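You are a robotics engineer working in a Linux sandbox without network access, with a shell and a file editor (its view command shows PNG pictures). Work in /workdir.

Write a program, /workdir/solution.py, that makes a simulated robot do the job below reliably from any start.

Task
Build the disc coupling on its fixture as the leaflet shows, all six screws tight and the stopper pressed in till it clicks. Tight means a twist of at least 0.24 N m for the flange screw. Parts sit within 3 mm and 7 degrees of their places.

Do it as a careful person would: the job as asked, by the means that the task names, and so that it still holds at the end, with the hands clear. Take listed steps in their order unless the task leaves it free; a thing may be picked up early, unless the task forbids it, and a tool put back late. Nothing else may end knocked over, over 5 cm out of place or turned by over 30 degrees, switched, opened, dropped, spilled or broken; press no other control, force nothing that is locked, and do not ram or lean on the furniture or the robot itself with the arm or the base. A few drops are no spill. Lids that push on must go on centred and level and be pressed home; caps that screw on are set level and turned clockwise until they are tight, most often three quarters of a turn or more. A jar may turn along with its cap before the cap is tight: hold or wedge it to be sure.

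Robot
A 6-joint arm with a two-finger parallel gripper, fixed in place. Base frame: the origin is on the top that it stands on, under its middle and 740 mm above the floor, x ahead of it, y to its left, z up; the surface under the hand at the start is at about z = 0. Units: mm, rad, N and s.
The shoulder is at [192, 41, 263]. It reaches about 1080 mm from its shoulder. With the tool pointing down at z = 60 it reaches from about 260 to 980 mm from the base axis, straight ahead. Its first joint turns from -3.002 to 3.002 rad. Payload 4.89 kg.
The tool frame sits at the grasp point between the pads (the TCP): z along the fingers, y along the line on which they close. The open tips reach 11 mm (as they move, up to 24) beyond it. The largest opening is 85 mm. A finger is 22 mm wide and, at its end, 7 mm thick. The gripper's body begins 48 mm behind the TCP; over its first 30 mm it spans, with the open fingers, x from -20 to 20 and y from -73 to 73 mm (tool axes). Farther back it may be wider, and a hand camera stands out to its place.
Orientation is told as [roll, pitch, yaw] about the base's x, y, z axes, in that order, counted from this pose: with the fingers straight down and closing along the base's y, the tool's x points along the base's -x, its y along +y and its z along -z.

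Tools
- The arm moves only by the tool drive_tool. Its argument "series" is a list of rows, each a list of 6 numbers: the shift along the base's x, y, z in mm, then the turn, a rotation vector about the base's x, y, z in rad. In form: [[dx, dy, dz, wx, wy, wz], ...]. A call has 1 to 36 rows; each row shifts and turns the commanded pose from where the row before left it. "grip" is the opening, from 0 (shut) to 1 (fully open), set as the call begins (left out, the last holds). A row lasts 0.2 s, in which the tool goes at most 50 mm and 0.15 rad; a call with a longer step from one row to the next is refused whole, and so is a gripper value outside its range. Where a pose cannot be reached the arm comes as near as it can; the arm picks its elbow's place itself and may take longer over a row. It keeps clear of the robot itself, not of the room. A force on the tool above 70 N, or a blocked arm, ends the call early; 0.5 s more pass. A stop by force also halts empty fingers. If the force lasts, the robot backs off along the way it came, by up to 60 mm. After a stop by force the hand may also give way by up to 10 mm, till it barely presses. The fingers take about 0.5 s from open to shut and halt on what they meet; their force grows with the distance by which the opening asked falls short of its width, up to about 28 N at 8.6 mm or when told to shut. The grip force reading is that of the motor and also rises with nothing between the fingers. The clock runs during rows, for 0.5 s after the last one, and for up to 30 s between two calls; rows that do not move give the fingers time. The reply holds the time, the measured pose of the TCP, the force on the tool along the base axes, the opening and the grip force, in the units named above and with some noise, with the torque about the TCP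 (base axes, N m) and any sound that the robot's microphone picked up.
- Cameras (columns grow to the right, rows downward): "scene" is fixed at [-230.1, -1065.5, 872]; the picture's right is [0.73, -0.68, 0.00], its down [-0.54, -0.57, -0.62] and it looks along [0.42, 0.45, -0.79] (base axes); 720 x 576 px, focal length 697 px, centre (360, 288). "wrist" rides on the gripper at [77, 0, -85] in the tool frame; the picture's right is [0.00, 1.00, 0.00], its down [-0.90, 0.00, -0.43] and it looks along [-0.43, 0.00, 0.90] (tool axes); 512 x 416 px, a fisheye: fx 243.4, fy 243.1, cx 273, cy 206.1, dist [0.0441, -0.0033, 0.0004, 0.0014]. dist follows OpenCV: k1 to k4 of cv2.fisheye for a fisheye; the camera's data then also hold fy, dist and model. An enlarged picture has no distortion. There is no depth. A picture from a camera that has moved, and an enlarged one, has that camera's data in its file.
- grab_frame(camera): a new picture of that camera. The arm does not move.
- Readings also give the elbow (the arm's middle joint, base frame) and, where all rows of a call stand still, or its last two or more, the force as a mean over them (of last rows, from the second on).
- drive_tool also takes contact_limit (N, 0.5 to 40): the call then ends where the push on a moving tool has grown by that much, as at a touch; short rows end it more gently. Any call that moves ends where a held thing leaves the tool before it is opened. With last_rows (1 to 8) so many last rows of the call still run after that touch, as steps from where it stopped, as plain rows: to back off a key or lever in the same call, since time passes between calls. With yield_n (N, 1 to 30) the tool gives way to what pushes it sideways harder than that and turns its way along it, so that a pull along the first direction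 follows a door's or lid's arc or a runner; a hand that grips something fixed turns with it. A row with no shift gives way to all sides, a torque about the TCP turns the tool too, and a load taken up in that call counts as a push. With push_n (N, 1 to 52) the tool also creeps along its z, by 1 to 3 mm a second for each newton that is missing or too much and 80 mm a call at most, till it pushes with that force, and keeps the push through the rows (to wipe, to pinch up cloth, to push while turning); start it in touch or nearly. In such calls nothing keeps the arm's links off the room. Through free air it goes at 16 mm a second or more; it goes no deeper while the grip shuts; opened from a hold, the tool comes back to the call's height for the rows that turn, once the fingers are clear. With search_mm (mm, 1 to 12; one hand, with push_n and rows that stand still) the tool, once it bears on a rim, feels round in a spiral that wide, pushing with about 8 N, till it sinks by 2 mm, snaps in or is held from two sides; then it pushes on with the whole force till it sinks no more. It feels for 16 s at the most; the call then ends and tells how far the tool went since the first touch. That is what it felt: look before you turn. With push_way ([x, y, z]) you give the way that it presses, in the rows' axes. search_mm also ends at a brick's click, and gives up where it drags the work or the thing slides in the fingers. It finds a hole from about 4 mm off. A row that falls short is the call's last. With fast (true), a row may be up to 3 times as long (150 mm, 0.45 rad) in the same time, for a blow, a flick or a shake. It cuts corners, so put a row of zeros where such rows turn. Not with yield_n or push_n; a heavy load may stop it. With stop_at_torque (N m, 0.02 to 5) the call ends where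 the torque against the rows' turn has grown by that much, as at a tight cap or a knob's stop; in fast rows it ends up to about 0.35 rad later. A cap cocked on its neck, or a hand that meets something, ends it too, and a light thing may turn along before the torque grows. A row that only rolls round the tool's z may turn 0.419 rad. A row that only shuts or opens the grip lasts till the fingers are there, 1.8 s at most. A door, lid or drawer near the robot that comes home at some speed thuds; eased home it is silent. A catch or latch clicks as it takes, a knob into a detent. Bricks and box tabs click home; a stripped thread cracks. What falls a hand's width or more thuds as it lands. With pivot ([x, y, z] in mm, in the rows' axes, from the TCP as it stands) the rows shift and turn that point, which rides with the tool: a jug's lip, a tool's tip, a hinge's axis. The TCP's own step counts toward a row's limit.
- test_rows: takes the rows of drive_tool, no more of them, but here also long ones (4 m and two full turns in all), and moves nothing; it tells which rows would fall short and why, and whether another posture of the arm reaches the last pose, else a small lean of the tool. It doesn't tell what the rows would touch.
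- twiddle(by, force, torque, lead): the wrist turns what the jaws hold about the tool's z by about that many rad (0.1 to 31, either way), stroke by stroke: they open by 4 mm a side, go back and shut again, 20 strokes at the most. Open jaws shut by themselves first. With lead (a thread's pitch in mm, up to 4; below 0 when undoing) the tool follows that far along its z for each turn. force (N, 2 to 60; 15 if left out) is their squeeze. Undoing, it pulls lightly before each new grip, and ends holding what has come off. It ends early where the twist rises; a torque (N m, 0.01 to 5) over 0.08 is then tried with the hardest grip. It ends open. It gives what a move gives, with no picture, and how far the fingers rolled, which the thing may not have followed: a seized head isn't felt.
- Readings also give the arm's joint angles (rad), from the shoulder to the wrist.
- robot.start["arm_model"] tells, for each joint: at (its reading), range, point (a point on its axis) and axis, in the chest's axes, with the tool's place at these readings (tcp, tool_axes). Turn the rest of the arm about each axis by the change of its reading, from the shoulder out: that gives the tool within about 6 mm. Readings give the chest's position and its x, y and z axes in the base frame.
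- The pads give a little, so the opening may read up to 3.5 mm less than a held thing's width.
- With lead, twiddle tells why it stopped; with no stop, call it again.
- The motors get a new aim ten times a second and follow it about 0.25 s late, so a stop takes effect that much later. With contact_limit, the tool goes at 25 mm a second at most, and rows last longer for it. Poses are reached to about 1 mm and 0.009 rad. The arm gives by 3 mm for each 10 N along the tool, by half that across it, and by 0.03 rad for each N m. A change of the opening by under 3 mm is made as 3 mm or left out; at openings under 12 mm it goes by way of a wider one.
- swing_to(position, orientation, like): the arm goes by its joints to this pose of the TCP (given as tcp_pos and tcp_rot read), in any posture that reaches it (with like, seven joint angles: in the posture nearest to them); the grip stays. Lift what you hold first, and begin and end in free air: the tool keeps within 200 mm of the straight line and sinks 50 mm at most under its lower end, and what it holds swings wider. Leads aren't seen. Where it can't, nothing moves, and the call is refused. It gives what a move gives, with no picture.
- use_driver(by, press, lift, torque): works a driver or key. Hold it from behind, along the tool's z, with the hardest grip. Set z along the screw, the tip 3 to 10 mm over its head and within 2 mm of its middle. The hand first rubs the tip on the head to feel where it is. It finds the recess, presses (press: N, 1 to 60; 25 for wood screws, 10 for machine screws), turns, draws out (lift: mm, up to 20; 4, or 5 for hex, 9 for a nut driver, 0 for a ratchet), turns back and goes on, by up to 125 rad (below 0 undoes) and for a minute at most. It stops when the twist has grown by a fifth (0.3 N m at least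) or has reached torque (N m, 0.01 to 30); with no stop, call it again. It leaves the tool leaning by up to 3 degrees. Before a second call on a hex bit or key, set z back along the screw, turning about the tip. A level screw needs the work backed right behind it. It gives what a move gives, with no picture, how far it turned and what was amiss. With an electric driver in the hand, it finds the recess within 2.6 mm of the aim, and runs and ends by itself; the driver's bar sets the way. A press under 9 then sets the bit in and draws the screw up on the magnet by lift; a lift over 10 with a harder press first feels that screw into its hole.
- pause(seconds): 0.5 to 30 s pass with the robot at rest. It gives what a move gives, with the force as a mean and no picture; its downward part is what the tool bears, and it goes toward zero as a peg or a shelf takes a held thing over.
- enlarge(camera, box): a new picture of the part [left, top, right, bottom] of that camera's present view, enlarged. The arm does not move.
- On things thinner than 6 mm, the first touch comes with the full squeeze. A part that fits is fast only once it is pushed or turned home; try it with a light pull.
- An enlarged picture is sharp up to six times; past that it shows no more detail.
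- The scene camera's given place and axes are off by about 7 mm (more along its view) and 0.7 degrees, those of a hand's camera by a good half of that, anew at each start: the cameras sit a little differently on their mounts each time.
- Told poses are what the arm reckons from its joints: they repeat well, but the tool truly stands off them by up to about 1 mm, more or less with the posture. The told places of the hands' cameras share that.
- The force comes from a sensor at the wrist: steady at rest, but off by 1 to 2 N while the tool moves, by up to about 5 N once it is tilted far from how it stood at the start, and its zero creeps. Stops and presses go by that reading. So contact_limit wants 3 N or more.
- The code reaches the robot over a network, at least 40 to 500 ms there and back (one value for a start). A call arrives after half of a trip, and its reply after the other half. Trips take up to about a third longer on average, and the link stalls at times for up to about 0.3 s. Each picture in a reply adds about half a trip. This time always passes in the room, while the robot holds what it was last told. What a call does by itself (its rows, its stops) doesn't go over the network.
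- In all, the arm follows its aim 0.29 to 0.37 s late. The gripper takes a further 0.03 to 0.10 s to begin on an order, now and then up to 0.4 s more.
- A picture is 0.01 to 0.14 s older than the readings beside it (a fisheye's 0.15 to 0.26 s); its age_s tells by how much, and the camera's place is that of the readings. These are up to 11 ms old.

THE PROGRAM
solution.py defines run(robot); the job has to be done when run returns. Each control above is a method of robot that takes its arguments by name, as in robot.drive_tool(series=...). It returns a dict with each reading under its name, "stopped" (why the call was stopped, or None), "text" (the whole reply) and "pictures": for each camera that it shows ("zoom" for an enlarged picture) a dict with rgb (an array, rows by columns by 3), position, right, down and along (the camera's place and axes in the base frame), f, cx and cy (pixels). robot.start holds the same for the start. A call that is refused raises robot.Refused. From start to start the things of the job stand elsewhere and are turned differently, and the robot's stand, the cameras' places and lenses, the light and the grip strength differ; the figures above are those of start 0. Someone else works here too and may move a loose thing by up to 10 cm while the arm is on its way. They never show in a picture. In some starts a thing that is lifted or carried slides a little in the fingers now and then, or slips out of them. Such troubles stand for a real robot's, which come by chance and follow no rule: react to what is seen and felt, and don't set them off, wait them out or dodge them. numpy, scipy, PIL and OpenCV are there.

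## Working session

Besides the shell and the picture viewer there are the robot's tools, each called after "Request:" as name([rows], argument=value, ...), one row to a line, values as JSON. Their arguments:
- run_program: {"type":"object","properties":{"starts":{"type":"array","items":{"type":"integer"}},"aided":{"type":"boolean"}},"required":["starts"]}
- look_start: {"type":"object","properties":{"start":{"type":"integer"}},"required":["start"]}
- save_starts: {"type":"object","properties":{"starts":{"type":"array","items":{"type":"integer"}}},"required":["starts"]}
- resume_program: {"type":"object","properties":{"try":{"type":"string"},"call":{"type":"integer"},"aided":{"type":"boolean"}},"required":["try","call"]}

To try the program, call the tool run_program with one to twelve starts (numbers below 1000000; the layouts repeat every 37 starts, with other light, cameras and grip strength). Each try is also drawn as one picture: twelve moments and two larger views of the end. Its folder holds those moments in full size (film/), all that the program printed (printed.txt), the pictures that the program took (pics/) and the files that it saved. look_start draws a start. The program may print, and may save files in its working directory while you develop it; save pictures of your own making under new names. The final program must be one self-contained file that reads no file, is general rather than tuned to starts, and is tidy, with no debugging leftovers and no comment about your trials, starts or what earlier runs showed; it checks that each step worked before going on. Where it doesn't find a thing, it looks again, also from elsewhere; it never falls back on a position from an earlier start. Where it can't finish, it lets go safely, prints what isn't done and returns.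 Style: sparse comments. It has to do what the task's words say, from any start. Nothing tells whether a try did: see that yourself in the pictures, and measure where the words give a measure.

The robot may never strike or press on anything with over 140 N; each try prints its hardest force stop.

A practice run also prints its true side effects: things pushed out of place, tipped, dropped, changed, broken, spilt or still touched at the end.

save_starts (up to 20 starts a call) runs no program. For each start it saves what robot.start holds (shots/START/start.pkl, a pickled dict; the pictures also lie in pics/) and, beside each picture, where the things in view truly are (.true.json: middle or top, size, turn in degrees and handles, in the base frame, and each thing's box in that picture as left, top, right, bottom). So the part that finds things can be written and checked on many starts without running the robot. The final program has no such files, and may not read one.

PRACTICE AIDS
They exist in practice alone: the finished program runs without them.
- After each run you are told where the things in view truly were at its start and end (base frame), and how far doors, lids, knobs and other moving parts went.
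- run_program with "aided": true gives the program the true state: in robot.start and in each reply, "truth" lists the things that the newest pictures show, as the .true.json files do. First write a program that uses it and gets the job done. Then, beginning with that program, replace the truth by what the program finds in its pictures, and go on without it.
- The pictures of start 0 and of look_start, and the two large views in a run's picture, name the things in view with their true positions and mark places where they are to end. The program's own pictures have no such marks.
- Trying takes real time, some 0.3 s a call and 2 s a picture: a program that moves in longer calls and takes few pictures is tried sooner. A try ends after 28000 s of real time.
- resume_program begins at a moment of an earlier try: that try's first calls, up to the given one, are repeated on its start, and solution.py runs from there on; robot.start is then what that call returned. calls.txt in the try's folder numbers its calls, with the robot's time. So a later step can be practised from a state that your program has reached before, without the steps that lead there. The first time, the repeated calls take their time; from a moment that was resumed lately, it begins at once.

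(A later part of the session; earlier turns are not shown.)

View /workdir/v/a.png

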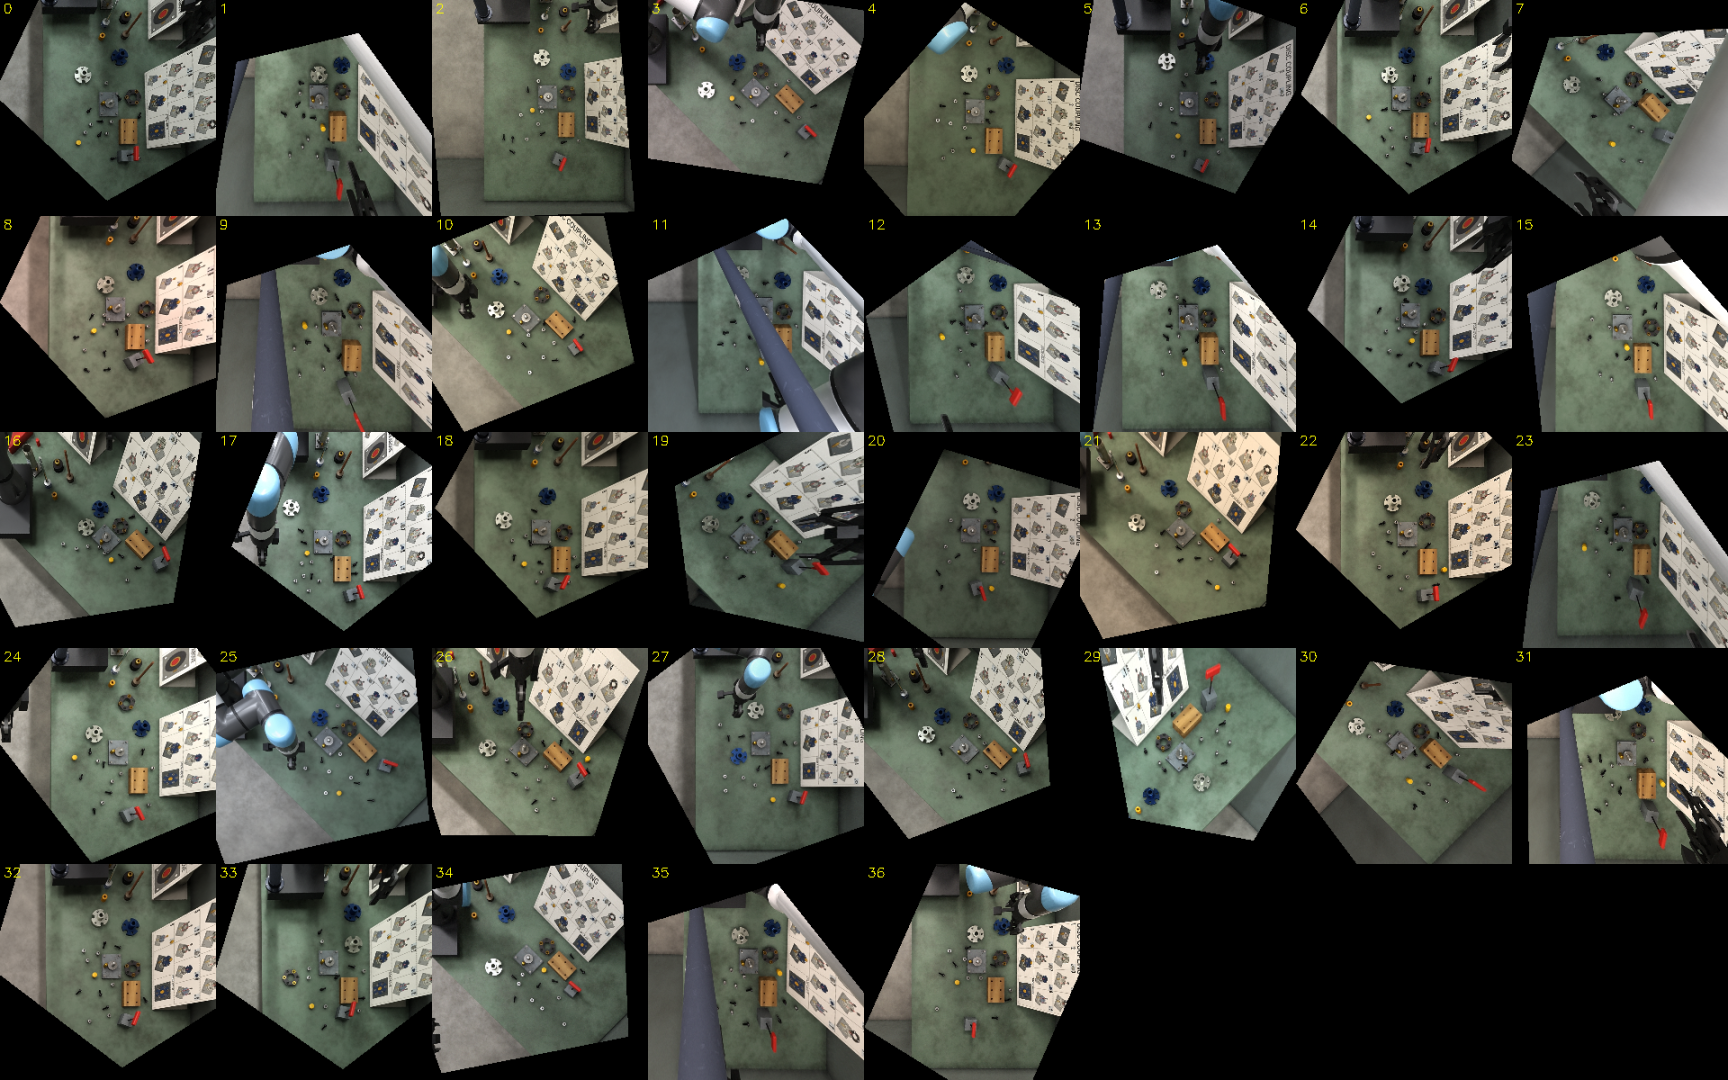

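```bash
cd /workdir; ls; ls src dev; wc -l src/* dev/*.py; cat src/a_geom.py src/b_shapes.py
```

```text
dev
pics
runs
shots
solution.py
src
start0
v
dev:
ba.json
ba.py
ba1.py
ba2.py
ba3.py
cal0.py
dbg.py
e1.py
e2.py
e3.py
e4.py
e5.py
e6.py
e7.py
e8.py
e9.py
e_common.py
exp.sh
ld.py
lib.py
mont.py
t1.py
t2.py
t3.py
t4.py
t5.py
t6.py
x0.py

src:
a_geom.py
b_shapes.py
c_vision.py
d_arm.py
  215 src/a_geom.py
  211 src/b_shapes.py
  188 src/c_vision.py
  135 src/d_arm.py
  100 dev/ba.py
   73 dev/ba1.py
   14 dev/ba2.py
    5 dev/ba3.py
   40 dev/cal0.py
   20 dev/dbg.py
   19 dev/e1.py
   26 dev/e2.py
   19 dev/e3.py
   22 dev/e4.py
   49 dev/e5.py
   19 dev/e6.py
   31 dev/e7.py
   29 dev/e8.py
   31 dev/e9.py
   82 dev/e_common.py
    5 dev/ld.py
   14 dev/lib.py
   13 dev/mont.py
   22 dev/t1.py
   13 dev/t2.py
   16 dev/t3.py
    6 dev/t4.py
   11 dev/t5.py
   12 dev/t6.py
   42 dev/x0.py
 1482 total
import cv2
import numpy as np
from scipy import ndimage
from scipy.spatial.transform import Rotation

UP = np.array([0.0, 0.0, 1.0])
TAU = 2 * np.pi


# ---------------------------------------------------------------- geometry

def unit(v):
    v = np.asarray(v, float)
    return v / np.maximum(np.linalg.norm(v, axis=-1, keepdims=True), 1e-12)


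def norm(v):
    return float(np.linalg.norm(v))


def wrap(a, period=TAU):
    return (a + period / 2) % period - period / 2


def heading(a):
    return np.array([np.cos(a), np.sin(a), 0.0])


def azimuth(v):
    return float(np.arctan2(v[1], v[0]))


def angle(a, b):
    return float(np.arccos(np.clip(unit(a) @ unit(b), -1, 1)))


def turn(w):
    return cv2.Rodrigues(np.asarray(w, float).reshape(3, 1))[0]


def turn_of(R):
    return Rotation.from_matrix(R).as_rotvec()


def swing(a, b):
    """The shortest rotation that takes direction a to direction b."""
    axis = np.cross(a, b)
    if norm(axis) < 1e-9:
        axis = np.cross(a, [0.6, 0.8, 0.0])
    return turn(unit(axis) * angle(a, b))


def frame(t, R=None):
    T = np.eye(4)
    T[:3, 3] = t
    if R is not None:
        T[:3, :3] = R
    return T


def flat(x, y, z=0.0, yaw=0.0):
    return frame([x, y, z], turn(UP * yaw))


def inv(T):
    return frame(-T[:3, :3].T @ T[:3, 3], T[:3, :3].T)


def carry(T, P):
    return np.asarray(P, float) @ T[:3, :3].T + T[:3, 3]


def shifted(T, d):
    return frame(T[:3, 3] + d, T[:3, :3])


def nudged(T, d):
    return frame(T[:3, 3] + d[:3], turn(d[3:]) @ T[:3, :3])


def gap(A, B):
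    """The shift and turn from pose A to pose B."""
    return np.r_[B[:3, 3] - A[:3, 3], turn_of(B[:3, :3] @ A[:3, :3].T)]


def yaw_of(T):
    return azimuth(T[:3, 0])


def tilt_of(T):
    return angle(T[:3, 2], UP)


# ---------------------------------------------------------------- shapes

def circle(r, c=(0.0, 0.0)):
    return lambda x, y: np.hypot(x - c[0], y - c[1]) - r


def rectangle(hx, hy, c=(0.0, 0.0)):
    def dist(x, y):
        a, b = np.abs(x - c[0]) - hx, np.abs(y - c[1]) - hy
        return np.hypot(np.maximum(a, 0), np.maximum(b, 0)) + np.minimum(np.maximum(a, b), 0)
    return dist


def pierced(outer, holes):
    return lambda x, y: np.maximum(outer(x, y), -np.min([h(x, y) for h in holes], axis=0))


class Shape:
    """Prisms for contact and hiding, and the edges that show in a picture."""

    def __init__(self, step=1.5):
        self.step = step
        self.prisms, self.walls = [], []
        self.edges = np.zeros((0, 11))

    def prism(self, outline, z0, z1, half, c=(0.0, 0.0)):
        lo = np.array([c[0] - half[0], c[1] - half[1], z0])
        hi = np.array([c[0] + half[0], c[1] + half[1], z1])
        self.prisms.append((outline, lo, hi))

    def rod(self, r, z0, z1, c=(0.0, 0.0), bore=0.0):
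        outline = pierced(circle(r, c), [circle(bore, c)]) if bore else circle(r, c)
        self.prism(outline, z0, z1, (r, r), c)

    def edge(self, P, side, face, fillet=0.0, weight=1.0):
        """Points where two faces meet; a fillet below 0 marks a border of colour."""
        P = np.atleast_2d(P)
        columns = [P] + [np.broadcast_to(v, P.shape) for v in (side, face)]
        self.edges = np.vstack([self.edges, np.column_stack(columns + [[fillet] * len(P), [weight] * len(P)])])

    def line(self, a, b, side, face, fillet=0.0, weight=1.0):
        n = max(3, int(norm(np.subtract(a, b)) / self.step))
        self.edge(np.linspace(a, b, 2 * n + 1)[1::2], side, face, fillet, weight)

    def rim(self, r, z, c=(0.0, 0.0), face=1, fillet=0.0, weight=1.0, arc=(0.0, TAU)):
        """A round edge; r below 0 is the rim of a hole."""
        n = max(4, int((arc[1] - arc[0]) * max(abs(r) / self.step, 5)))
        a = np.linspace(*arc, 2 * n + 1)[1::2]
        out = np.column_stack([np.cos(a), np.sin(a), 0 * a])
        self.edge(out * abs(r) + [c[0], c[1], z], out * np.sign(r), face * UP, fillet, weight)

    def wall(self, r, z0, z1, c=(0.0, 0.0)):
        self.walls.append((r, np.linspace(z0, z1, max(3, int((z1 - z0) / self.step))), c))

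    def block(self, hx, hy, z0, z1, fillet=0.0, c=(0.0, 0.0)):
        self.prism(rectangle(hx, hy, c), z0, z1, (hx, hy), c)
        for k in range(4):
            out, along = heading(k * TAU / 4), heading((k + 1) * TAU / 4)
            mid = out * [hx, hy, 0] + [c[0], c[1], 0]
            half = along * [hx, hy, 0]
            short = half - along * (fillet + 0.5)
            self.line(mid - short + UP * z1, mid + short + UP * z1, out, UP, fillet)
            self.line(mid - short + UP * z0, mid + short + UP * z0, out, -UP, fillet, 1.0 if z0 else 0.3)
            self.line(mid + half + UP * (z0 + fillet), mid + half + UP * (z1 - fillet), out, along, fillet)

    def close(self):
        self.lo = np.min([p[1] for p in self.prisms], axis=0)
        self.hi = np.max([p[2] for p in self.prisms], axis=0)
        self.middle, self.radius = (self.lo + self.hi) / 2, norm(self.hi - self.lo) / 2
        return self

    def distance(self, P):
        best = np.full(P.shape[:-1], np.inf)
        for outline, lo, hi in self.prisms:
            a = outline(P[..., 0], P[..., 1])
            b = np.maximum(lo[2] - P[..., 2], P[..., 2] - hi[2])
            d = np.hypot(np.maximum(a, 0), np.maximum(b, 0)) + np.minimum(np.maximum(a, b), 0)
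            best = np.minimum(best, d)
        return best

    def hides(self, P, eye, grow):
        hidden = np.zeros(len(P), bool)
        ray = eye - P
        ray[np.abs(ray) < 1e-9] = 1e-9
        for outline, lo, hi in self.prisms:
            a, b = (lo - grow - P) / ray, (hi + grow - P) / ray
            t0 = np.maximum(np.minimum(a, b).max(1), 0)
            t1 = np.minimum(np.maximum(a, b).min(1), 1)
            k = np.flatnonzero((t1 > t0) & ~hidden)
            if len(k):
                t = t0[k, None] + (t1 - t0)[k, None] * np.linspace(0, 1, 14)
                Q = P[k, None] + t[..., None] * ray[k, None]
                hidden[k] = (outline(Q[..., 0], Q[..., 1]) < grow).any(1)
        return hidden

    def outline(self, eye, cull=True):
        """Edge points, their directions and their weights as seen from eye."""
        P, side, face = self.edges[:, :3], self.edges[:, 3:6], self.edges[:, 6:9]
        fillet, weight = self.edges[:, 9], self.edges[:, 10]
        to_eye = unit(eye - P)
        s, f = (side * to_eye).sum(1), (face * to_eye).sum(1)
        crease = (s > 0) & (f > 0)
        bulge = np.where(crease[:, None], unit(side + face),
                         unit(side * np.abs(f)[:, None] + face * np.abs(s)[:, None]))
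        inset = np.maximum(fillet, 0)[:, None] * (bulge - side - face)
        weight = np.where(fillet < 0, weight * (f > 0.15),
                          weight * np.where(crease, 0.35, 1.0) * (np.maximum(s, f) > 0.03))
        P, way, weight = [P], [np.cross(side, face)], [weight]
        for r, zs, c in self.walls:
            d = eye[:2] - c
            for sign in (-1, 1):
                a = azimuth(d) + sign * np.arccos(min(r / max(norm(d), 1e-6), 1))
                P.append(heading(a) * r + [c[0], c[1], 0] + zs[:, None] * UP)
                way.append(np.tile(UP, (len(zs), 1)))
                weight.append(np.full(len(zs), min(1.0, max(0.0, 3 * (norm(d) - 2 * r) / norm(eye)))))
        P, way, weight = np.vstack(P), np.vstack(way), np.concatenate(weight)
        seen = weight > 0
        seen[seen] = ~self.hides(P[seen] + 0.8 * unit(eye - P[seen]), eye, -0.3)
        P[:len(inset)] += inset
        if not cull:
            return P, way, weight * seen
        return P[seen], way[seen], weight[seen]


# ---------------------------------------------------------------- the kit

BOLT_CIRCLE = 35.0
SHANK = 27.3
HEAD_TOP = 8.0
KEY_GRIP = 97.0


def bolt(k):
    """Place of hole k of six; the even ones are in line with the fixture's pin."""
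    return BOLT_CIRCLE * heading(k * TAU / 6)


def hub_shape(flange, tapped):
    """Notches at the even places, holes at the odd ones."""
    s, holes = Shape(1.5), []
    for k in range(3):
        a = k * TAU / 3
        out, across, c = heading(a), heading(a + TAU / 4), bolt(2 * k + 1)[:2]
        s.rim(-6.55, flange, c, fillet=0.3)
        if tapped:
            s.rim(-4.5, flange - 3.8, c, fillet=0.3, weight=0.5)
        else:
            s.rim(-6.6, 0, c, face=-1, weight=0.3)
        for z, face, weight in ((flange, 1, 1.0), (0, -1, 0.3)):
            s.rim(46, z, (0, 0), face, 0.5, weight, (a + 0.3, a + TAU / 3 - 0.3))
            s.rim(-10.05, z, out[:2] * 37, face, 0.5, weight, (a + TAU / 4, a + 3 * TAU / 4))
            for side in (-across, across):
                s.line(out * 37.5 + side * 10.1 + UP * z, out * 41.5 + side * 10.2 + UP * z,
                       -side, face * UP, 0.5, weight)
        holes += [circle(6.5, c), circle(10, out[:2] * 37), circle(10.3, out[:2] * 43)]
    s.prism(pierced(circle(46), holes), 0, flange, (46, 46))
    s.rod(18, flange, 32, bore=11)
    s.rim(18.05, 32, fillet=1.3)
    s.rim(-11, 32, fillet=1.3)
    s.wall(18.05, flange + 1, 30.5)
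    return s.close()


def disc_shape():
    """Brass nuts at the even places, plain holes at the odd ones."""
    s, holes, half = Shape(1.5), [circle(20.9)], 41.4
    for k in range(6):
        a = k * TAU / 6
        out, across, c = heading(a + TAU / 12), heading(a + TAU / 3), bolt(k)[:2]
        for z, face in ((12, 1), (8.5, -1)):
            s.line(out * half - across * 17 + UP * z, out * half + across * 17 + UP * z, out, face * UP, 0.3)
            s.rim(11.75, z, heading(a)[:2] * 34.2, face, 0.3, arc=(a - 0.5, a + 0.5))
            if k % 2:
                s.rim(-6.55, z, c, face, 0.3)
        if k % 2:
            holes.append(circle(6.5, c))
        else:
            s.rim(8.95, 12.2, c, fillet=-1)
            s.rim(-6.4, 12.2, c, fillet=0.3)
            s.rod(9, 0, 12, c)
            s.wall(9, 1, 7.5, c)
    s.rim(-20.9, 12, fillet=0.3)
    s.rim(-20.9, 8.5, face=-1, fillet=0.3)

    def hexagon(x, y):
        across_flats = np.maximum(np.abs(y), np.abs(x) * 0.866 + np.abs(y) * 0.5)
        return np.maximum(across_flats - half, np.hypot(x, y) - 46)
    s.prism(pierced(hexagon, holes), 8.5, 12, (46, 46))
    return s.close()


def bush_shape():
    s = Shape(0.8)
    s.rod(9.5, 3, 13)
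    s.rod(6.15, 0, 16, bore=4)
    s.wall(9.53, 3.5, 12.5)
    for face, shoulder, end in ((1, 13, 16), (-1, 3, 0)):
        s.rim(9.53, shoulder, face=face, fillet=0.4)
        s.rim(6.15, end, face=face, fillet=0.8, weight=0.7)
        s.rim(-4.0, end, face=face, fillet=0.5)
    return s.close()


def stopper_shape():
    s = Shape(0.8)
    s.rod(13, 8, 18)
    s.rod(9.9, 0, 8)
    s.rim(13, 18, fillet=1.5)
    s.rim(13, 8, face=-1, fillet=0.4)
    s.rim(9.9, 0, face=-1, fillet=1.5)
    s.wall(13, 8.5, 16)
    s.wall(9.9, 2, 8)
    return s.close()


def screw_shape():
    """The origin is under the flange, z towards the head."""
    s = Shape(0.8)
    s.rod(6.5, 1.5, HEAD_TOP)
    s.rod(9, 0, 1.5)
    s.rod(3.8, 1.3 - SHANK, 0)
    s.rod(2.7, -SHANK, 0)
    s.rim(6.47, HEAD_TOP, fillet=0.5, weight=0.7)
    s.rim(-3.3, HEAD_TOP, weight=0.3)
    s.rim(9.0, 1.5, fillet=0.3, weight=0.7)
    s.rim(9.0, 0, face=-1, fillet=0.3)
    s.rim(2.7, -SHANK, face=-1, fillet=0.3, weight=2.0)
    s.wall(6.47, 2, HEAD_TOP - 1)
    s.wall(3.7, 2 - SHANK, -0.5)
    return s.close()


def fixture_shape():
    """The origin is under the mandrel, x towards the brass pin."""
    s = Shape(2.0)
    s.block(51.9, 65.8, 0, 9, 1.0)
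    s.rod(25, 9, 20)
    s.rim(24.95, 20, fillet=0.3)
    s.wall(24.95, 10, 19)
    for r, top, c in ((10.0, 47, (0.0, 0.0)), (9.3, 34, (38.0, 0.0))):
        s.rod(r, 9, top - 4, c)
        s.rod(r - 3, 9, top, c)
        s.wall(r, 21, top - 6, c)
        s.rim(r, top, c, fillet=8.0, weight=0.3)
    for c in ((41, 55), (41, -55), (-41, 55), (-41, -55)):
        s.rod(6, 9, 14, c)
        s.rim(5.3, 14, c, fillet=-1, weight=0.3)
    return s.close()


RACK_HOLES = [np.array([x, y, 23.3]) for x in (-24.0, 24.0) for y in (-48.0, 0.0, 48.0)]
HOLDER_HOLE = np.array([0.0, 0.0, 41.5])


def rack_shape():
    s = Shape(2.0)
    s.block(44, 68, 0, RACK_HOLES[0][2], 0.3)
    for hole in RACK_HOLES:
        s.rim(-4.15, hole[2], hole[:2], fillet=0.3)
    return s.close()


def holder_shape():
    s = Shape(2.0)
    s.block(30, 30, 0, HOLDER_HOLE[2], 0.3)
    s.rim(-4.25, HOLDER_HOLE[2], fillet=0.3)
    return s.close()


def key_shape():
    """The origin is at the tip, x along the handle."""
    s = Shape(1.5)
    s.block(36, 8, KEY_GRIP - 11, KEY_GRIP + 11, 5.0)
    s.rod(3.3, 0, KEY_GRIP - 11)
    s.rod(5.5, KEY_GRIP - 23, KEY_GRIP - 11)
    s.wall(3.25, 1, KEY_GRIP - 24)
    s.rim(4.9, KEY_GRIP - 23, face=-1)
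    return s.close()


SHAPES = {'thick hub': hub_shape(14, True), 'thin hub': hub_shape(8, False), 'disc': disc_shape(),
          'bush': bush_shape(), 'stopper': stopper_shape(), 'screw': screw_shape(),
          'fixture': fixture_shape(), 'rack': rack_shape(), 'holder': holder_shape(), 'key': key_shape()}


class Thing:
    def __init__(self, kind, T, shape=None):
        self.kind, self.T, self.shape = kind, T, shape or SHAPES[kind]

    @property
    def middle(self):
        return carry(self.T, self.shape.middle)


# ---------------------------------------------------------------- the hand

MOUNT = frame([76.9, -0.1, -84.8], turn([-0.34895, -0.34957, 1.54337]))
PAD_END = 3.5


def tip_reach(width):
    """How far the finger tips stand beyond the TCP."""
    return PAD_END + np.interp(width, [0, 10, 21, 32, 42, 53, 64, 75, 85.1],
                               [20.4, 20.75, 20.6, 19.85, 18.7, 16.85, 14.4, 11.2, 7.5])


def hand_shape(width):
    s, tip, gap = Shape(), tip_reach(width), width / 2

    def box(x0, x1, y0, y1, z0, z1):
        half, c = ((x1 - x0) / 2, abs(y1 - y0) / 2), ((x0 + x1) / 2, (y0 + y1) / 2)
        s.prism(rectangle(*half, c), z0, z1, half, c)
    for side in (-1, 1):
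        box(-11, 11, side * gap, side * (gap + 6.6), tip - 37.5, tip)
        box(-8, 8, side * (gap + 6), side * (gap + 13.5), tip - 45, tip - 9)
        box(-19.5, 19.5, side * gap, side * (gap + 20), tip - 62, tip - 36)
        box(-19.5, 19.5, side * max(gap - 22, 0), side * (45 + 0.66 * gap), -85, tip - 55)
    box(-20, 20, -45, 45, -95, -48)
    s.rod(40, -205, -72)
    return s.close()


def pad_shape(width):
    """The borders of the pads' pale sides."""
    s, end, out = Shape(1.0), tip_reach(width) - PAD_END, np.array([1.0, 0.0, 0.0])
    for side in (-1, 1):
        inner, outer = side * (width / 2 + 1.6), side * (width / 2 + 6.6)
        for y in (inner, outer):
            s.line([11, y, end - 31], [11, y, end - 2], [0, 1, 0], out, -1)
        for z, weight in ((end - 34.1, 3.0), (end, 0.5)):
            s.line([11, inner + side, z], [11, outer - side, z], UP, out, -1, weight)
    s.prism(rectangle(1, 1), end - 34, end, (1, width / 2 + 7))
    return s.close()
```

```bash
cd /workdir; cat src/c_vision.py src/d_arm.py
```

```text
# ---------------------------------------------------------------- pictures and model fitting

class View:
    """A picture with its camera's pose; mount is where the camera truly sits on the tool."""

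    def __init__(self, picture, mount=None, width=None):
        self.rgb = np.ascontiguousarray(picture['rgb'][..., :3], np.uint8)
        self.size = np.array(self.rgb.shape[1::-1])
        self.f = np.array([picture['f'], picture.get('fy', picture['f'])], float)
        self.centre = np.array([picture['cx'], picture['cy']], float)
        self.dist = picture.get('dist') if picture.get('model') == 'fisheye' else None
        u, _, v = np.linalg.svd(np.column_stack([picture[k] for k in ('right', 'down', 'along')]))
        self.C = frame(picture['position'], u @ v)
        self.hand = None
        if mount is not None:
            self.tool = self.C @ inv(MOUNT)
            self.C = self.tool @ mount
            self.hand = Thing('hand', self.tool, hand_shape(width))
        self._smooth = self._oriented = None

    @property
    def eye(self):
        return self.C[:3, 3]

    def project(self, P):
        q = (np.asarray(P, float) - self.eye) @ self.C[:3, :3]
        if self.dist is None:
            return q[..., :2] / np.maximum(q[..., 2:], 1e-3) * self.f + self.centre
        return fisheye(q, self.dist) * self.f + self.centre

    def inside(self, uv, margin=0):
        return ((uv >= margin) & (uv <= self.size - 1 - margin)).all(-1)

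    def on_plane(self, uv, z):
        ray = np.column_stack([(np.atleast_2d(uv) - self.centre) / self.f, np.ones(np.size(uv) // 2)])
        ray = ray @ self.C[:3, :3].T
        return self.eye + ray * (z - self.eye[2]) / ray[:, 2:]

    def scale(self, point):
        """Pixels to the millimetre at a point."""
        return self.f[0] / max((point - self.eye) @ self.C[:3, 2], 1.0)

    def hidden(self, P, blockers, grow=0.0):
        hidden = np.zeros(len(P), bool)
        for thing in list(blockers) + [self.hand] * (self.hand is not None):
            local = inv(thing.T)
            lifted = P + 0.8 * unit(self.eye - P)
            hidden |= thing.shape.hides(carry(local, lifted), carry(local, self.eye),
                                        0.4 if thing is self.hand else grow)
        return hidden

    def colours(self, P):
        return sample(self.smooth, self.project(P))

    @property
    def smooth(self):
        if self._smooth is None:
            self._smooth = cv2.GaussianBlur(self.rgb.astype(np.float32), (0, 0), 0.9)
        return self._smooth

    @property
    def tone(self):
        """The picture with its darks stretched, so that edges count alike in light and shade."""
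        if self._oriented is None:
            self._tone = np.sqrt(self.smooth + 6) * 20
            dx, dy = (cv2.Sobel(self._tone, cv2.CV_32F, *d, scale=0.125) for d in ((1, 0), (0, 1)))
            xx, xy, yy = ((a * b).sum(2) for a, b in ((dx, dx), (dx, dy), (dy, dy)))
            self.grain = max(2.0, 3.2 * float(np.sqrt(np.median(xx + yy))))
            self._oriented = []
            for a in np.arange(8) * np.pi / 8:
                across = np.cos(a) ** 2 * xx + np.sin(2 * a) * xy + np.sin(a) ** 2 * yy
                self._oriented.append(np.maximum(3 * across - 2 * (xx + yy), 0) / (xx + yy + self.grain ** 2))
            self._blurred = {}
        return self._tone

    def oriented(self, blur):
        """For eight directions, how near each pixel is to an edge that runs across it."""
        self.tone
        if blur not in self._blurred:
            spread = np.ones((2 * blur + 1,) * 2, np.uint8)
            maps = [cv2.GaussianBlur(cv2.dilate(cv2.blur(m, (3, 3)), spread), (0, 0), 0.5 + 0.6 * blur)
                    for m in self._oriented]
            self._blurred[blur] = np.pad(np.stack(maps), ((0, 0), (1, 1), (1, 1)))
        return self._blurred[blur]

    def edge_offsets(self, uv, normal, sigma):
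        """For each point, the offset to the likeliest edge along its normal, and that edge's strength."""
        reach = int(3 * sigma) + 3
        s = np.arange(-reach, reach + 1)
        along = normal[:, ::-1] * [-1, 1]
        Q = uv[:, None, None] + s[:, None, None] * normal[:, None, None] + \
            np.array([[-2.0], [0.0], [2.0]]) * along[:, None, None]
        profile = sample(self.tone, Q).mean(2)
        g = np.linalg.norm(profile[:, 2:] - profile[:, :-2], axis=2) / 2
        a, b, c = g[:, :-2], g[:, 1:-1], g[:, 2:]
        peak = (b > a) & (b >= c)
        offset = s[2:-2] + np.where(peak, 0.5 * (a - c) / np.minimum(a - 2 * b + c, -1e-6), 0)
        strength = peak * b ** 2 / (b ** 2 + (0.7 * self.grain) ** 2)
        liking = strength * np.sqrt(b / (b.max(1, keepdims=True) + 1e-6)) * np.exp(-0.5 * (offset / sigma) ** 2)
        best = np.arange(len(uv)), liking.argmax(1)
        return offset[best], strength[best]


def fisheye(q, dist):
    r = np.maximum(np.linalg.norm(q[..., :2], axis=-1, keepdims=True), 1e-9)
    t = np.arctan2(r, q[..., 2:])
    return q[..., :2] / r * t * (1 + sum(k * t ** (2 * i + 2) for i, k in enumerate(dist)))


def sample(image, uv):
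    flat_uv = np.asarray(uv, np.float32).reshape(-1, 2)
    rows = -(-len(flat_uv) // 1024) or 1
    grid = np.resize(flat_uv if len(flat_uv) else np.zeros((1, 2), np.float32), (rows, 1024, 2))
    out = cv2.remap(image, grid, None, cv2.INTER_LINEAR, borderMode=cv2.BORDER_REPLICATE)
    return out.reshape(rows * 1024, -1)[:len(flat_uv)].reshape(np.shape(uv)[:-1] + image.shape[2:])


def traced(view, shapes, T, blockers=()):
    """The visible edge points of things placed in frame T: world points, pixels, normals, weights."""
    found = []
    for thing in shapes:
        pose = T @ thing.T
        P, way, weight = thing.shape.outline(carry(inv(pose), view.eye))
        P, way = carry(pose, P), way @ pose[:3, :3].T
        uv = view.project(P)
        keep = view.inside(uv, 4)
        others = [Thing(o.kind, T @ o.T, o.shape) for o in shapes if o is not thing]
        keep[keep] = ~view.hidden(P[keep], others + list(blockers))
        along = unit(view.project(P[keep] + 0.1 * way[keep]) - uv[keep])
        found.append((P[keep], uv[keep], along[:, ::-1] * [-1, 1], weight[keep]))
    return [np.concatenate(part) for part in zip(*found)]


def model(kind):
    return [Thing(kind, np.eye(4))]


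def search(view, shapes, poses, reach, blockers=(), blur=2, keep=1):
    """Slides each pose over the level within reach (mm); gives the best as (score, pose)."""
    maps, found = view.oriented(blur), []
    for T in poses:
        P, uv, normal, weight = traced(view, shapes, T, blockers)
        if len(P) < 12:
            continue
        middle = P.mean(0)
        every = max(1, len(P) // 160)
        P, uv, normal, weight = P[::every], uv[::every], normal[::every], weight[::every]
        step = 1.2 * blur / view.scale(middle)
        g = np.arange(-np.ceil(reach / step), np.ceil(reach / step) + 1) * step
        d = np.stack(np.meshgrid(g, g), -1).reshape(-1, 2)
        d = d[np.linalg.norm(d, axis=1) <= reach + step]
        slope = np.stack([view.project(P + e) - uv for e in np.eye(3)[:2]])
        at = np.clip(uv + 1.5 + (d @ slope.reshape(2, -1)).reshape(len(d), -1, 2), 0, view.size + 1).astype(int)
        bins = np.round(np.arctan2(normal[:, 1], normal[:, 0]) * 8 / np.pi).astype(int) % 8
        score = maps[bins, at[..., 1], at[..., 0]] @ weight / (weight.sum() + 3)
        k = score.argmax()
        found.append((float(score[k]), shifted(T, [*d[k], 0])))
    return sorted(found, key=lambda f: -f[0])[:keep]


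def refine(views, shapes, T, loose, blockers=(), axes=np.eye(3), anchor=None, sigmas=(5, 4, 3, 2, 2, 1.5, 1.5)):
    """Fits the pose to the pictures' edges. loose: how far it may shift along and turn about the axes,
    counted from anchor. Gives the pose and the share of its outline that lies on edges."""
    anchor = T if anchor is None else anchor
    stiffness = np.kron(np.eye(2), axes.T) / np.maximum(loose, 1e-5)[:, None]
    score = 0.0
    for sigma in sigmas:
        rows = []
        for view in views:
            P, uv, normal, weight = traced(view, shapes, T, blockers)
            if len(P):
                offset, strength = view.edge_offsets(uv, normal, sigma)
                G = np.column_stack([((view.project(P + 0.01 * e) - uv) * normal).sum(1) / 0.01
                                     for e in np.eye(3)])
                rows.append((np.hstack([G, np.cross(P - T[:3, 3], G)]), offset, strength, weight))
        if sum(len(r[1]) for r in rows) < 12:
            return T, 0.0
        J, offset, strength, weight = (np.concatenate(part) for part in zip(*rows))
        away = np.r_[T[:3, 3] - anchor[:3, 3], turn_of(T[:3, :3] @ anchor[:3, :3].T)]
        d, prior = np.zeros(6), 6.0 * stiffness.T @ stiffness
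        for _ in range(4):
            w = weight * strength / (1 + ((offset - J @ d) / (0.6 * sigma)) ** 2) ** 2
            d = np.linalg.solve(J.T @ (J * w[:, None]) + prior, J.T @ (w * offset) - prior @ away)
        T = nudged(T, d)
        score = float(weight @ (strength * (np.abs(offset - J @ d) < 2.0)) / (weight.sum() + 3))
    return T, score


# ---------------------------------------------------------------- the arm

DOWN = np.diag([-1.0, 1.0, -1.0])
FIRST_AXIS = np.array([60.0, 0.0, 263.0])
UPPER_ARM, FOREARM, WRIST_OFFSET, WRIST_LINK, TOOL_LENGTH = 425.0, 392.0, 134.0, 100.0, 242.1
JOINT_LOW = np.array([-2.9, -1.5, 0.16, -1.05, 0.3, -2.98])
JOINT_HIGH = np.array([2.9, 1.85, 2.55, 4.6, 2.84, 2.98])


def solve_arm(T):
    """Joint angles (elbow up) and the centres of elbow and wrist joints, or None out of reach."""
    x, z = T[:3, 0], T[:3, 2]
    wrist = T[:3, 3] - TOOL_LENGTH * z
    w = wrist - FIRST_AXIS
    if np.hypot(w[0], w[1]) < 2 * WRIST_OFFSET:
        return None
    q1 = azimuth(w) - np.arcsin(WRIST_OFFSET / np.hypot(w[0], w[1]))
    out, side = heading(q1), heading(q1 + TAU / 4)
    link = unit(np.cross(z, side))
    far, high = (w - WRIST_LINK * link) @ out, (w - WRIST_LINK * link)[2]
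    bend = (far ** 2 + high ** 2 - UPPER_ARM ** 2 - FOREARM ** 2) / (2 * UPPER_ARM * FOREARM)
    if abs(bend) > 1:
        return None
    q3 = np.arccos(bend)
    q2 = np.arctan2(far, high) - np.arctan2(FOREARM * np.sin(q3), UPPER_ARM + FOREARM * bend)
    q4 = q2 + q3 + np.arctan2(link[2], link @ out)
    q5 = np.arccos(np.clip(z @ side, -1, 1))
    q6 = np.arctan2(np.cross(-link, x) @ z, -link @ x)
    elbow = FIRST_AXIS + UPPER_ARM * (np.sin(q2) * out + np.cos(q2) * UP)
    second = wrist - WRIST_LINK * link
    return np.array([q1, q2, q3, q4, q5, q6]), np.array([elbow, second - WRIST_OFFSET * side, second, wrist])


def reachable(T):
    found = solve_arm(T)
    return found is not None and bool(((found[0] > JOINT_LOW) & (found[0] < JOINT_HIGH)).all())


def rolled(T, a):
    return T @ frame([0, 0, 0], turn(UP * a))


def steps_between(A, B, step, twist):
    """Poses from A to B on a straight line, the last joint turning the way that its range allows."""
    d = B[:3, 3] - A[:3, 3]
    lean = turn_of(swing(A[:3, 2], B[:3, 2])) if angle(A[:3, 2], B[:3, 2]) > 1e-5 else np.zeros(3)
    roll = yaw_of(inv(frame(B[:3, 3], turn(lean) @ A[:3, :3])) @ B)

    def at(t, roll):
        return rolled(frame(A[:3, 3] + t * d, turn(t * lean) @ A[:3, :3]), t * roll)
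    joints = [solve_arm(at(t, roll)) for t in np.linspace(0, 1, 2 + int(abs(roll) * 2 + norm(d) / 150))]
    last = np.array([j[0][5] for j in joints if j is not None])
    if len(last) > 1:
        roll += TAU * round((last[-1] - np.unwrap(last)[-1]) / TAU)
    n = int(max(1, np.ceil(norm(d) / step), np.ceil(np.hypot(norm(lean), roll) / twist)))
    return [at(t, roll) for t in np.linspace(0, 1, n + 1)[1:]]


class Arm:
    """Rows move the commanded pose, so that pose (aim) is reckoned beside the measured one (T)."""

    def __init__(self, robot):
        self.robot = robot
        self.mount = MOUNT
        self.lens = robot.start['pictures']['wrist']
        self.read(robot.start)
        self.aim, self.agreed = self.T, 1

    def read(self, reply):
        self.reply = reply
        self.T = frame(reply['tcp_pos'], Rotation.from_euler('xyz', reply['tcp_rot']).as_matrix() @ DOWN)
        self.width = reply['width']
        self.force = np.array(reply.get('mean_force', reply['contact_force']), float)
        self.torque = np.array(reply['torque'], float)
        return reply

    def call(self, name, **options):
        """A control that moves the arm in its own way."""
        self.read(getattr(self.robot, name)(**options))
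        self.aim, self.agreed = self.T, 0
        return self.reply

    def run(self, poses, free=False, **options):
        """One row to each pose. Gives True when all rows ran."""
        for k in range(0, len(poses), 36):
            rows, aim = [], self.aim
            for T in poses[k:k + 36]:
                row = gap(aim, T)
                row = np.r_[row[:3].round(1), row[3:].round(3)]
                rows.append([float(v) for v in row])
                aim = nudged(aim, row)
            reply = self.read(self.robot.drive_tool(series=rows, **options))
            options.pop('grip', None)
            self.aim, off = aim, gap(aim, self.T)
            short = reply['stopped'] or 'out of reach' in reply['text']
            if short or 'push_n' in options or 'yield_n' in options:
                self.aim, self.agreed = self.T, 0
            elif free:
                self.agreed = 1 if norm(off[:3]) > 1.6 or norm(off[3:]) > 0.015 else self.agreed + 1
                self.aim = nudged(aim, off / min(self.agreed, 5))
            if short:
                return False
        return True

    def follow(self, poses, step=45.0, twist=0.14, rest=0, **options):
        path = [self.aim]
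        for T in poses:
            path += steps_between(path[-1], T, step, twist)
        return self.run(path[1:] + path[-1:] * rest, **options)

    def grip(self, width, rest=3):
        self.run([self.aim] * rest, grip=float(np.clip(width / 85.1, 0, 1)))

    def zoom(self, points, margin=4.0):
        """An enlarged wrist picture that holds these points, or None if they are out of view."""
        q = carry(inv(self.T @ self.mount), points)
        lens = self.lens
        uv = fisheye(q, lens['dist']) * [lens['f'], lens['fy']] + [lens['cx'], lens['cy']]
        size = np.array(lens['rgb'].shape[1::-1])
        pad = margin * lens['f'] / np.linalg.norm(q, axis=1).min()
        middle, half = (uv.max(0) + uv.min(0)) / 2, max(np.ptp(uv, axis=0).max() / 2 + pad, 43)
        if not ((middle > 15) & (middle < size - 15)).all():
            return None
        return self.enlarge([*np.maximum(middle - half, 0), *np.minimum(middle + half, size)])

    def enlarge(self, box):
        reply = self.robot.enlarge(camera='wrist', box=[int(round(v)) for v in box])
        return View(reply['pictures']['zoom'], self.mount, self.width)


def corners(shape, T):
    lo, hi = shape.lo, shape.hi
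    return carry(T, [[x, y, z] for x in (lo[0], hi[0]) for y in (lo[1], hi[1]) for z in (lo[2], hi[2])])
```

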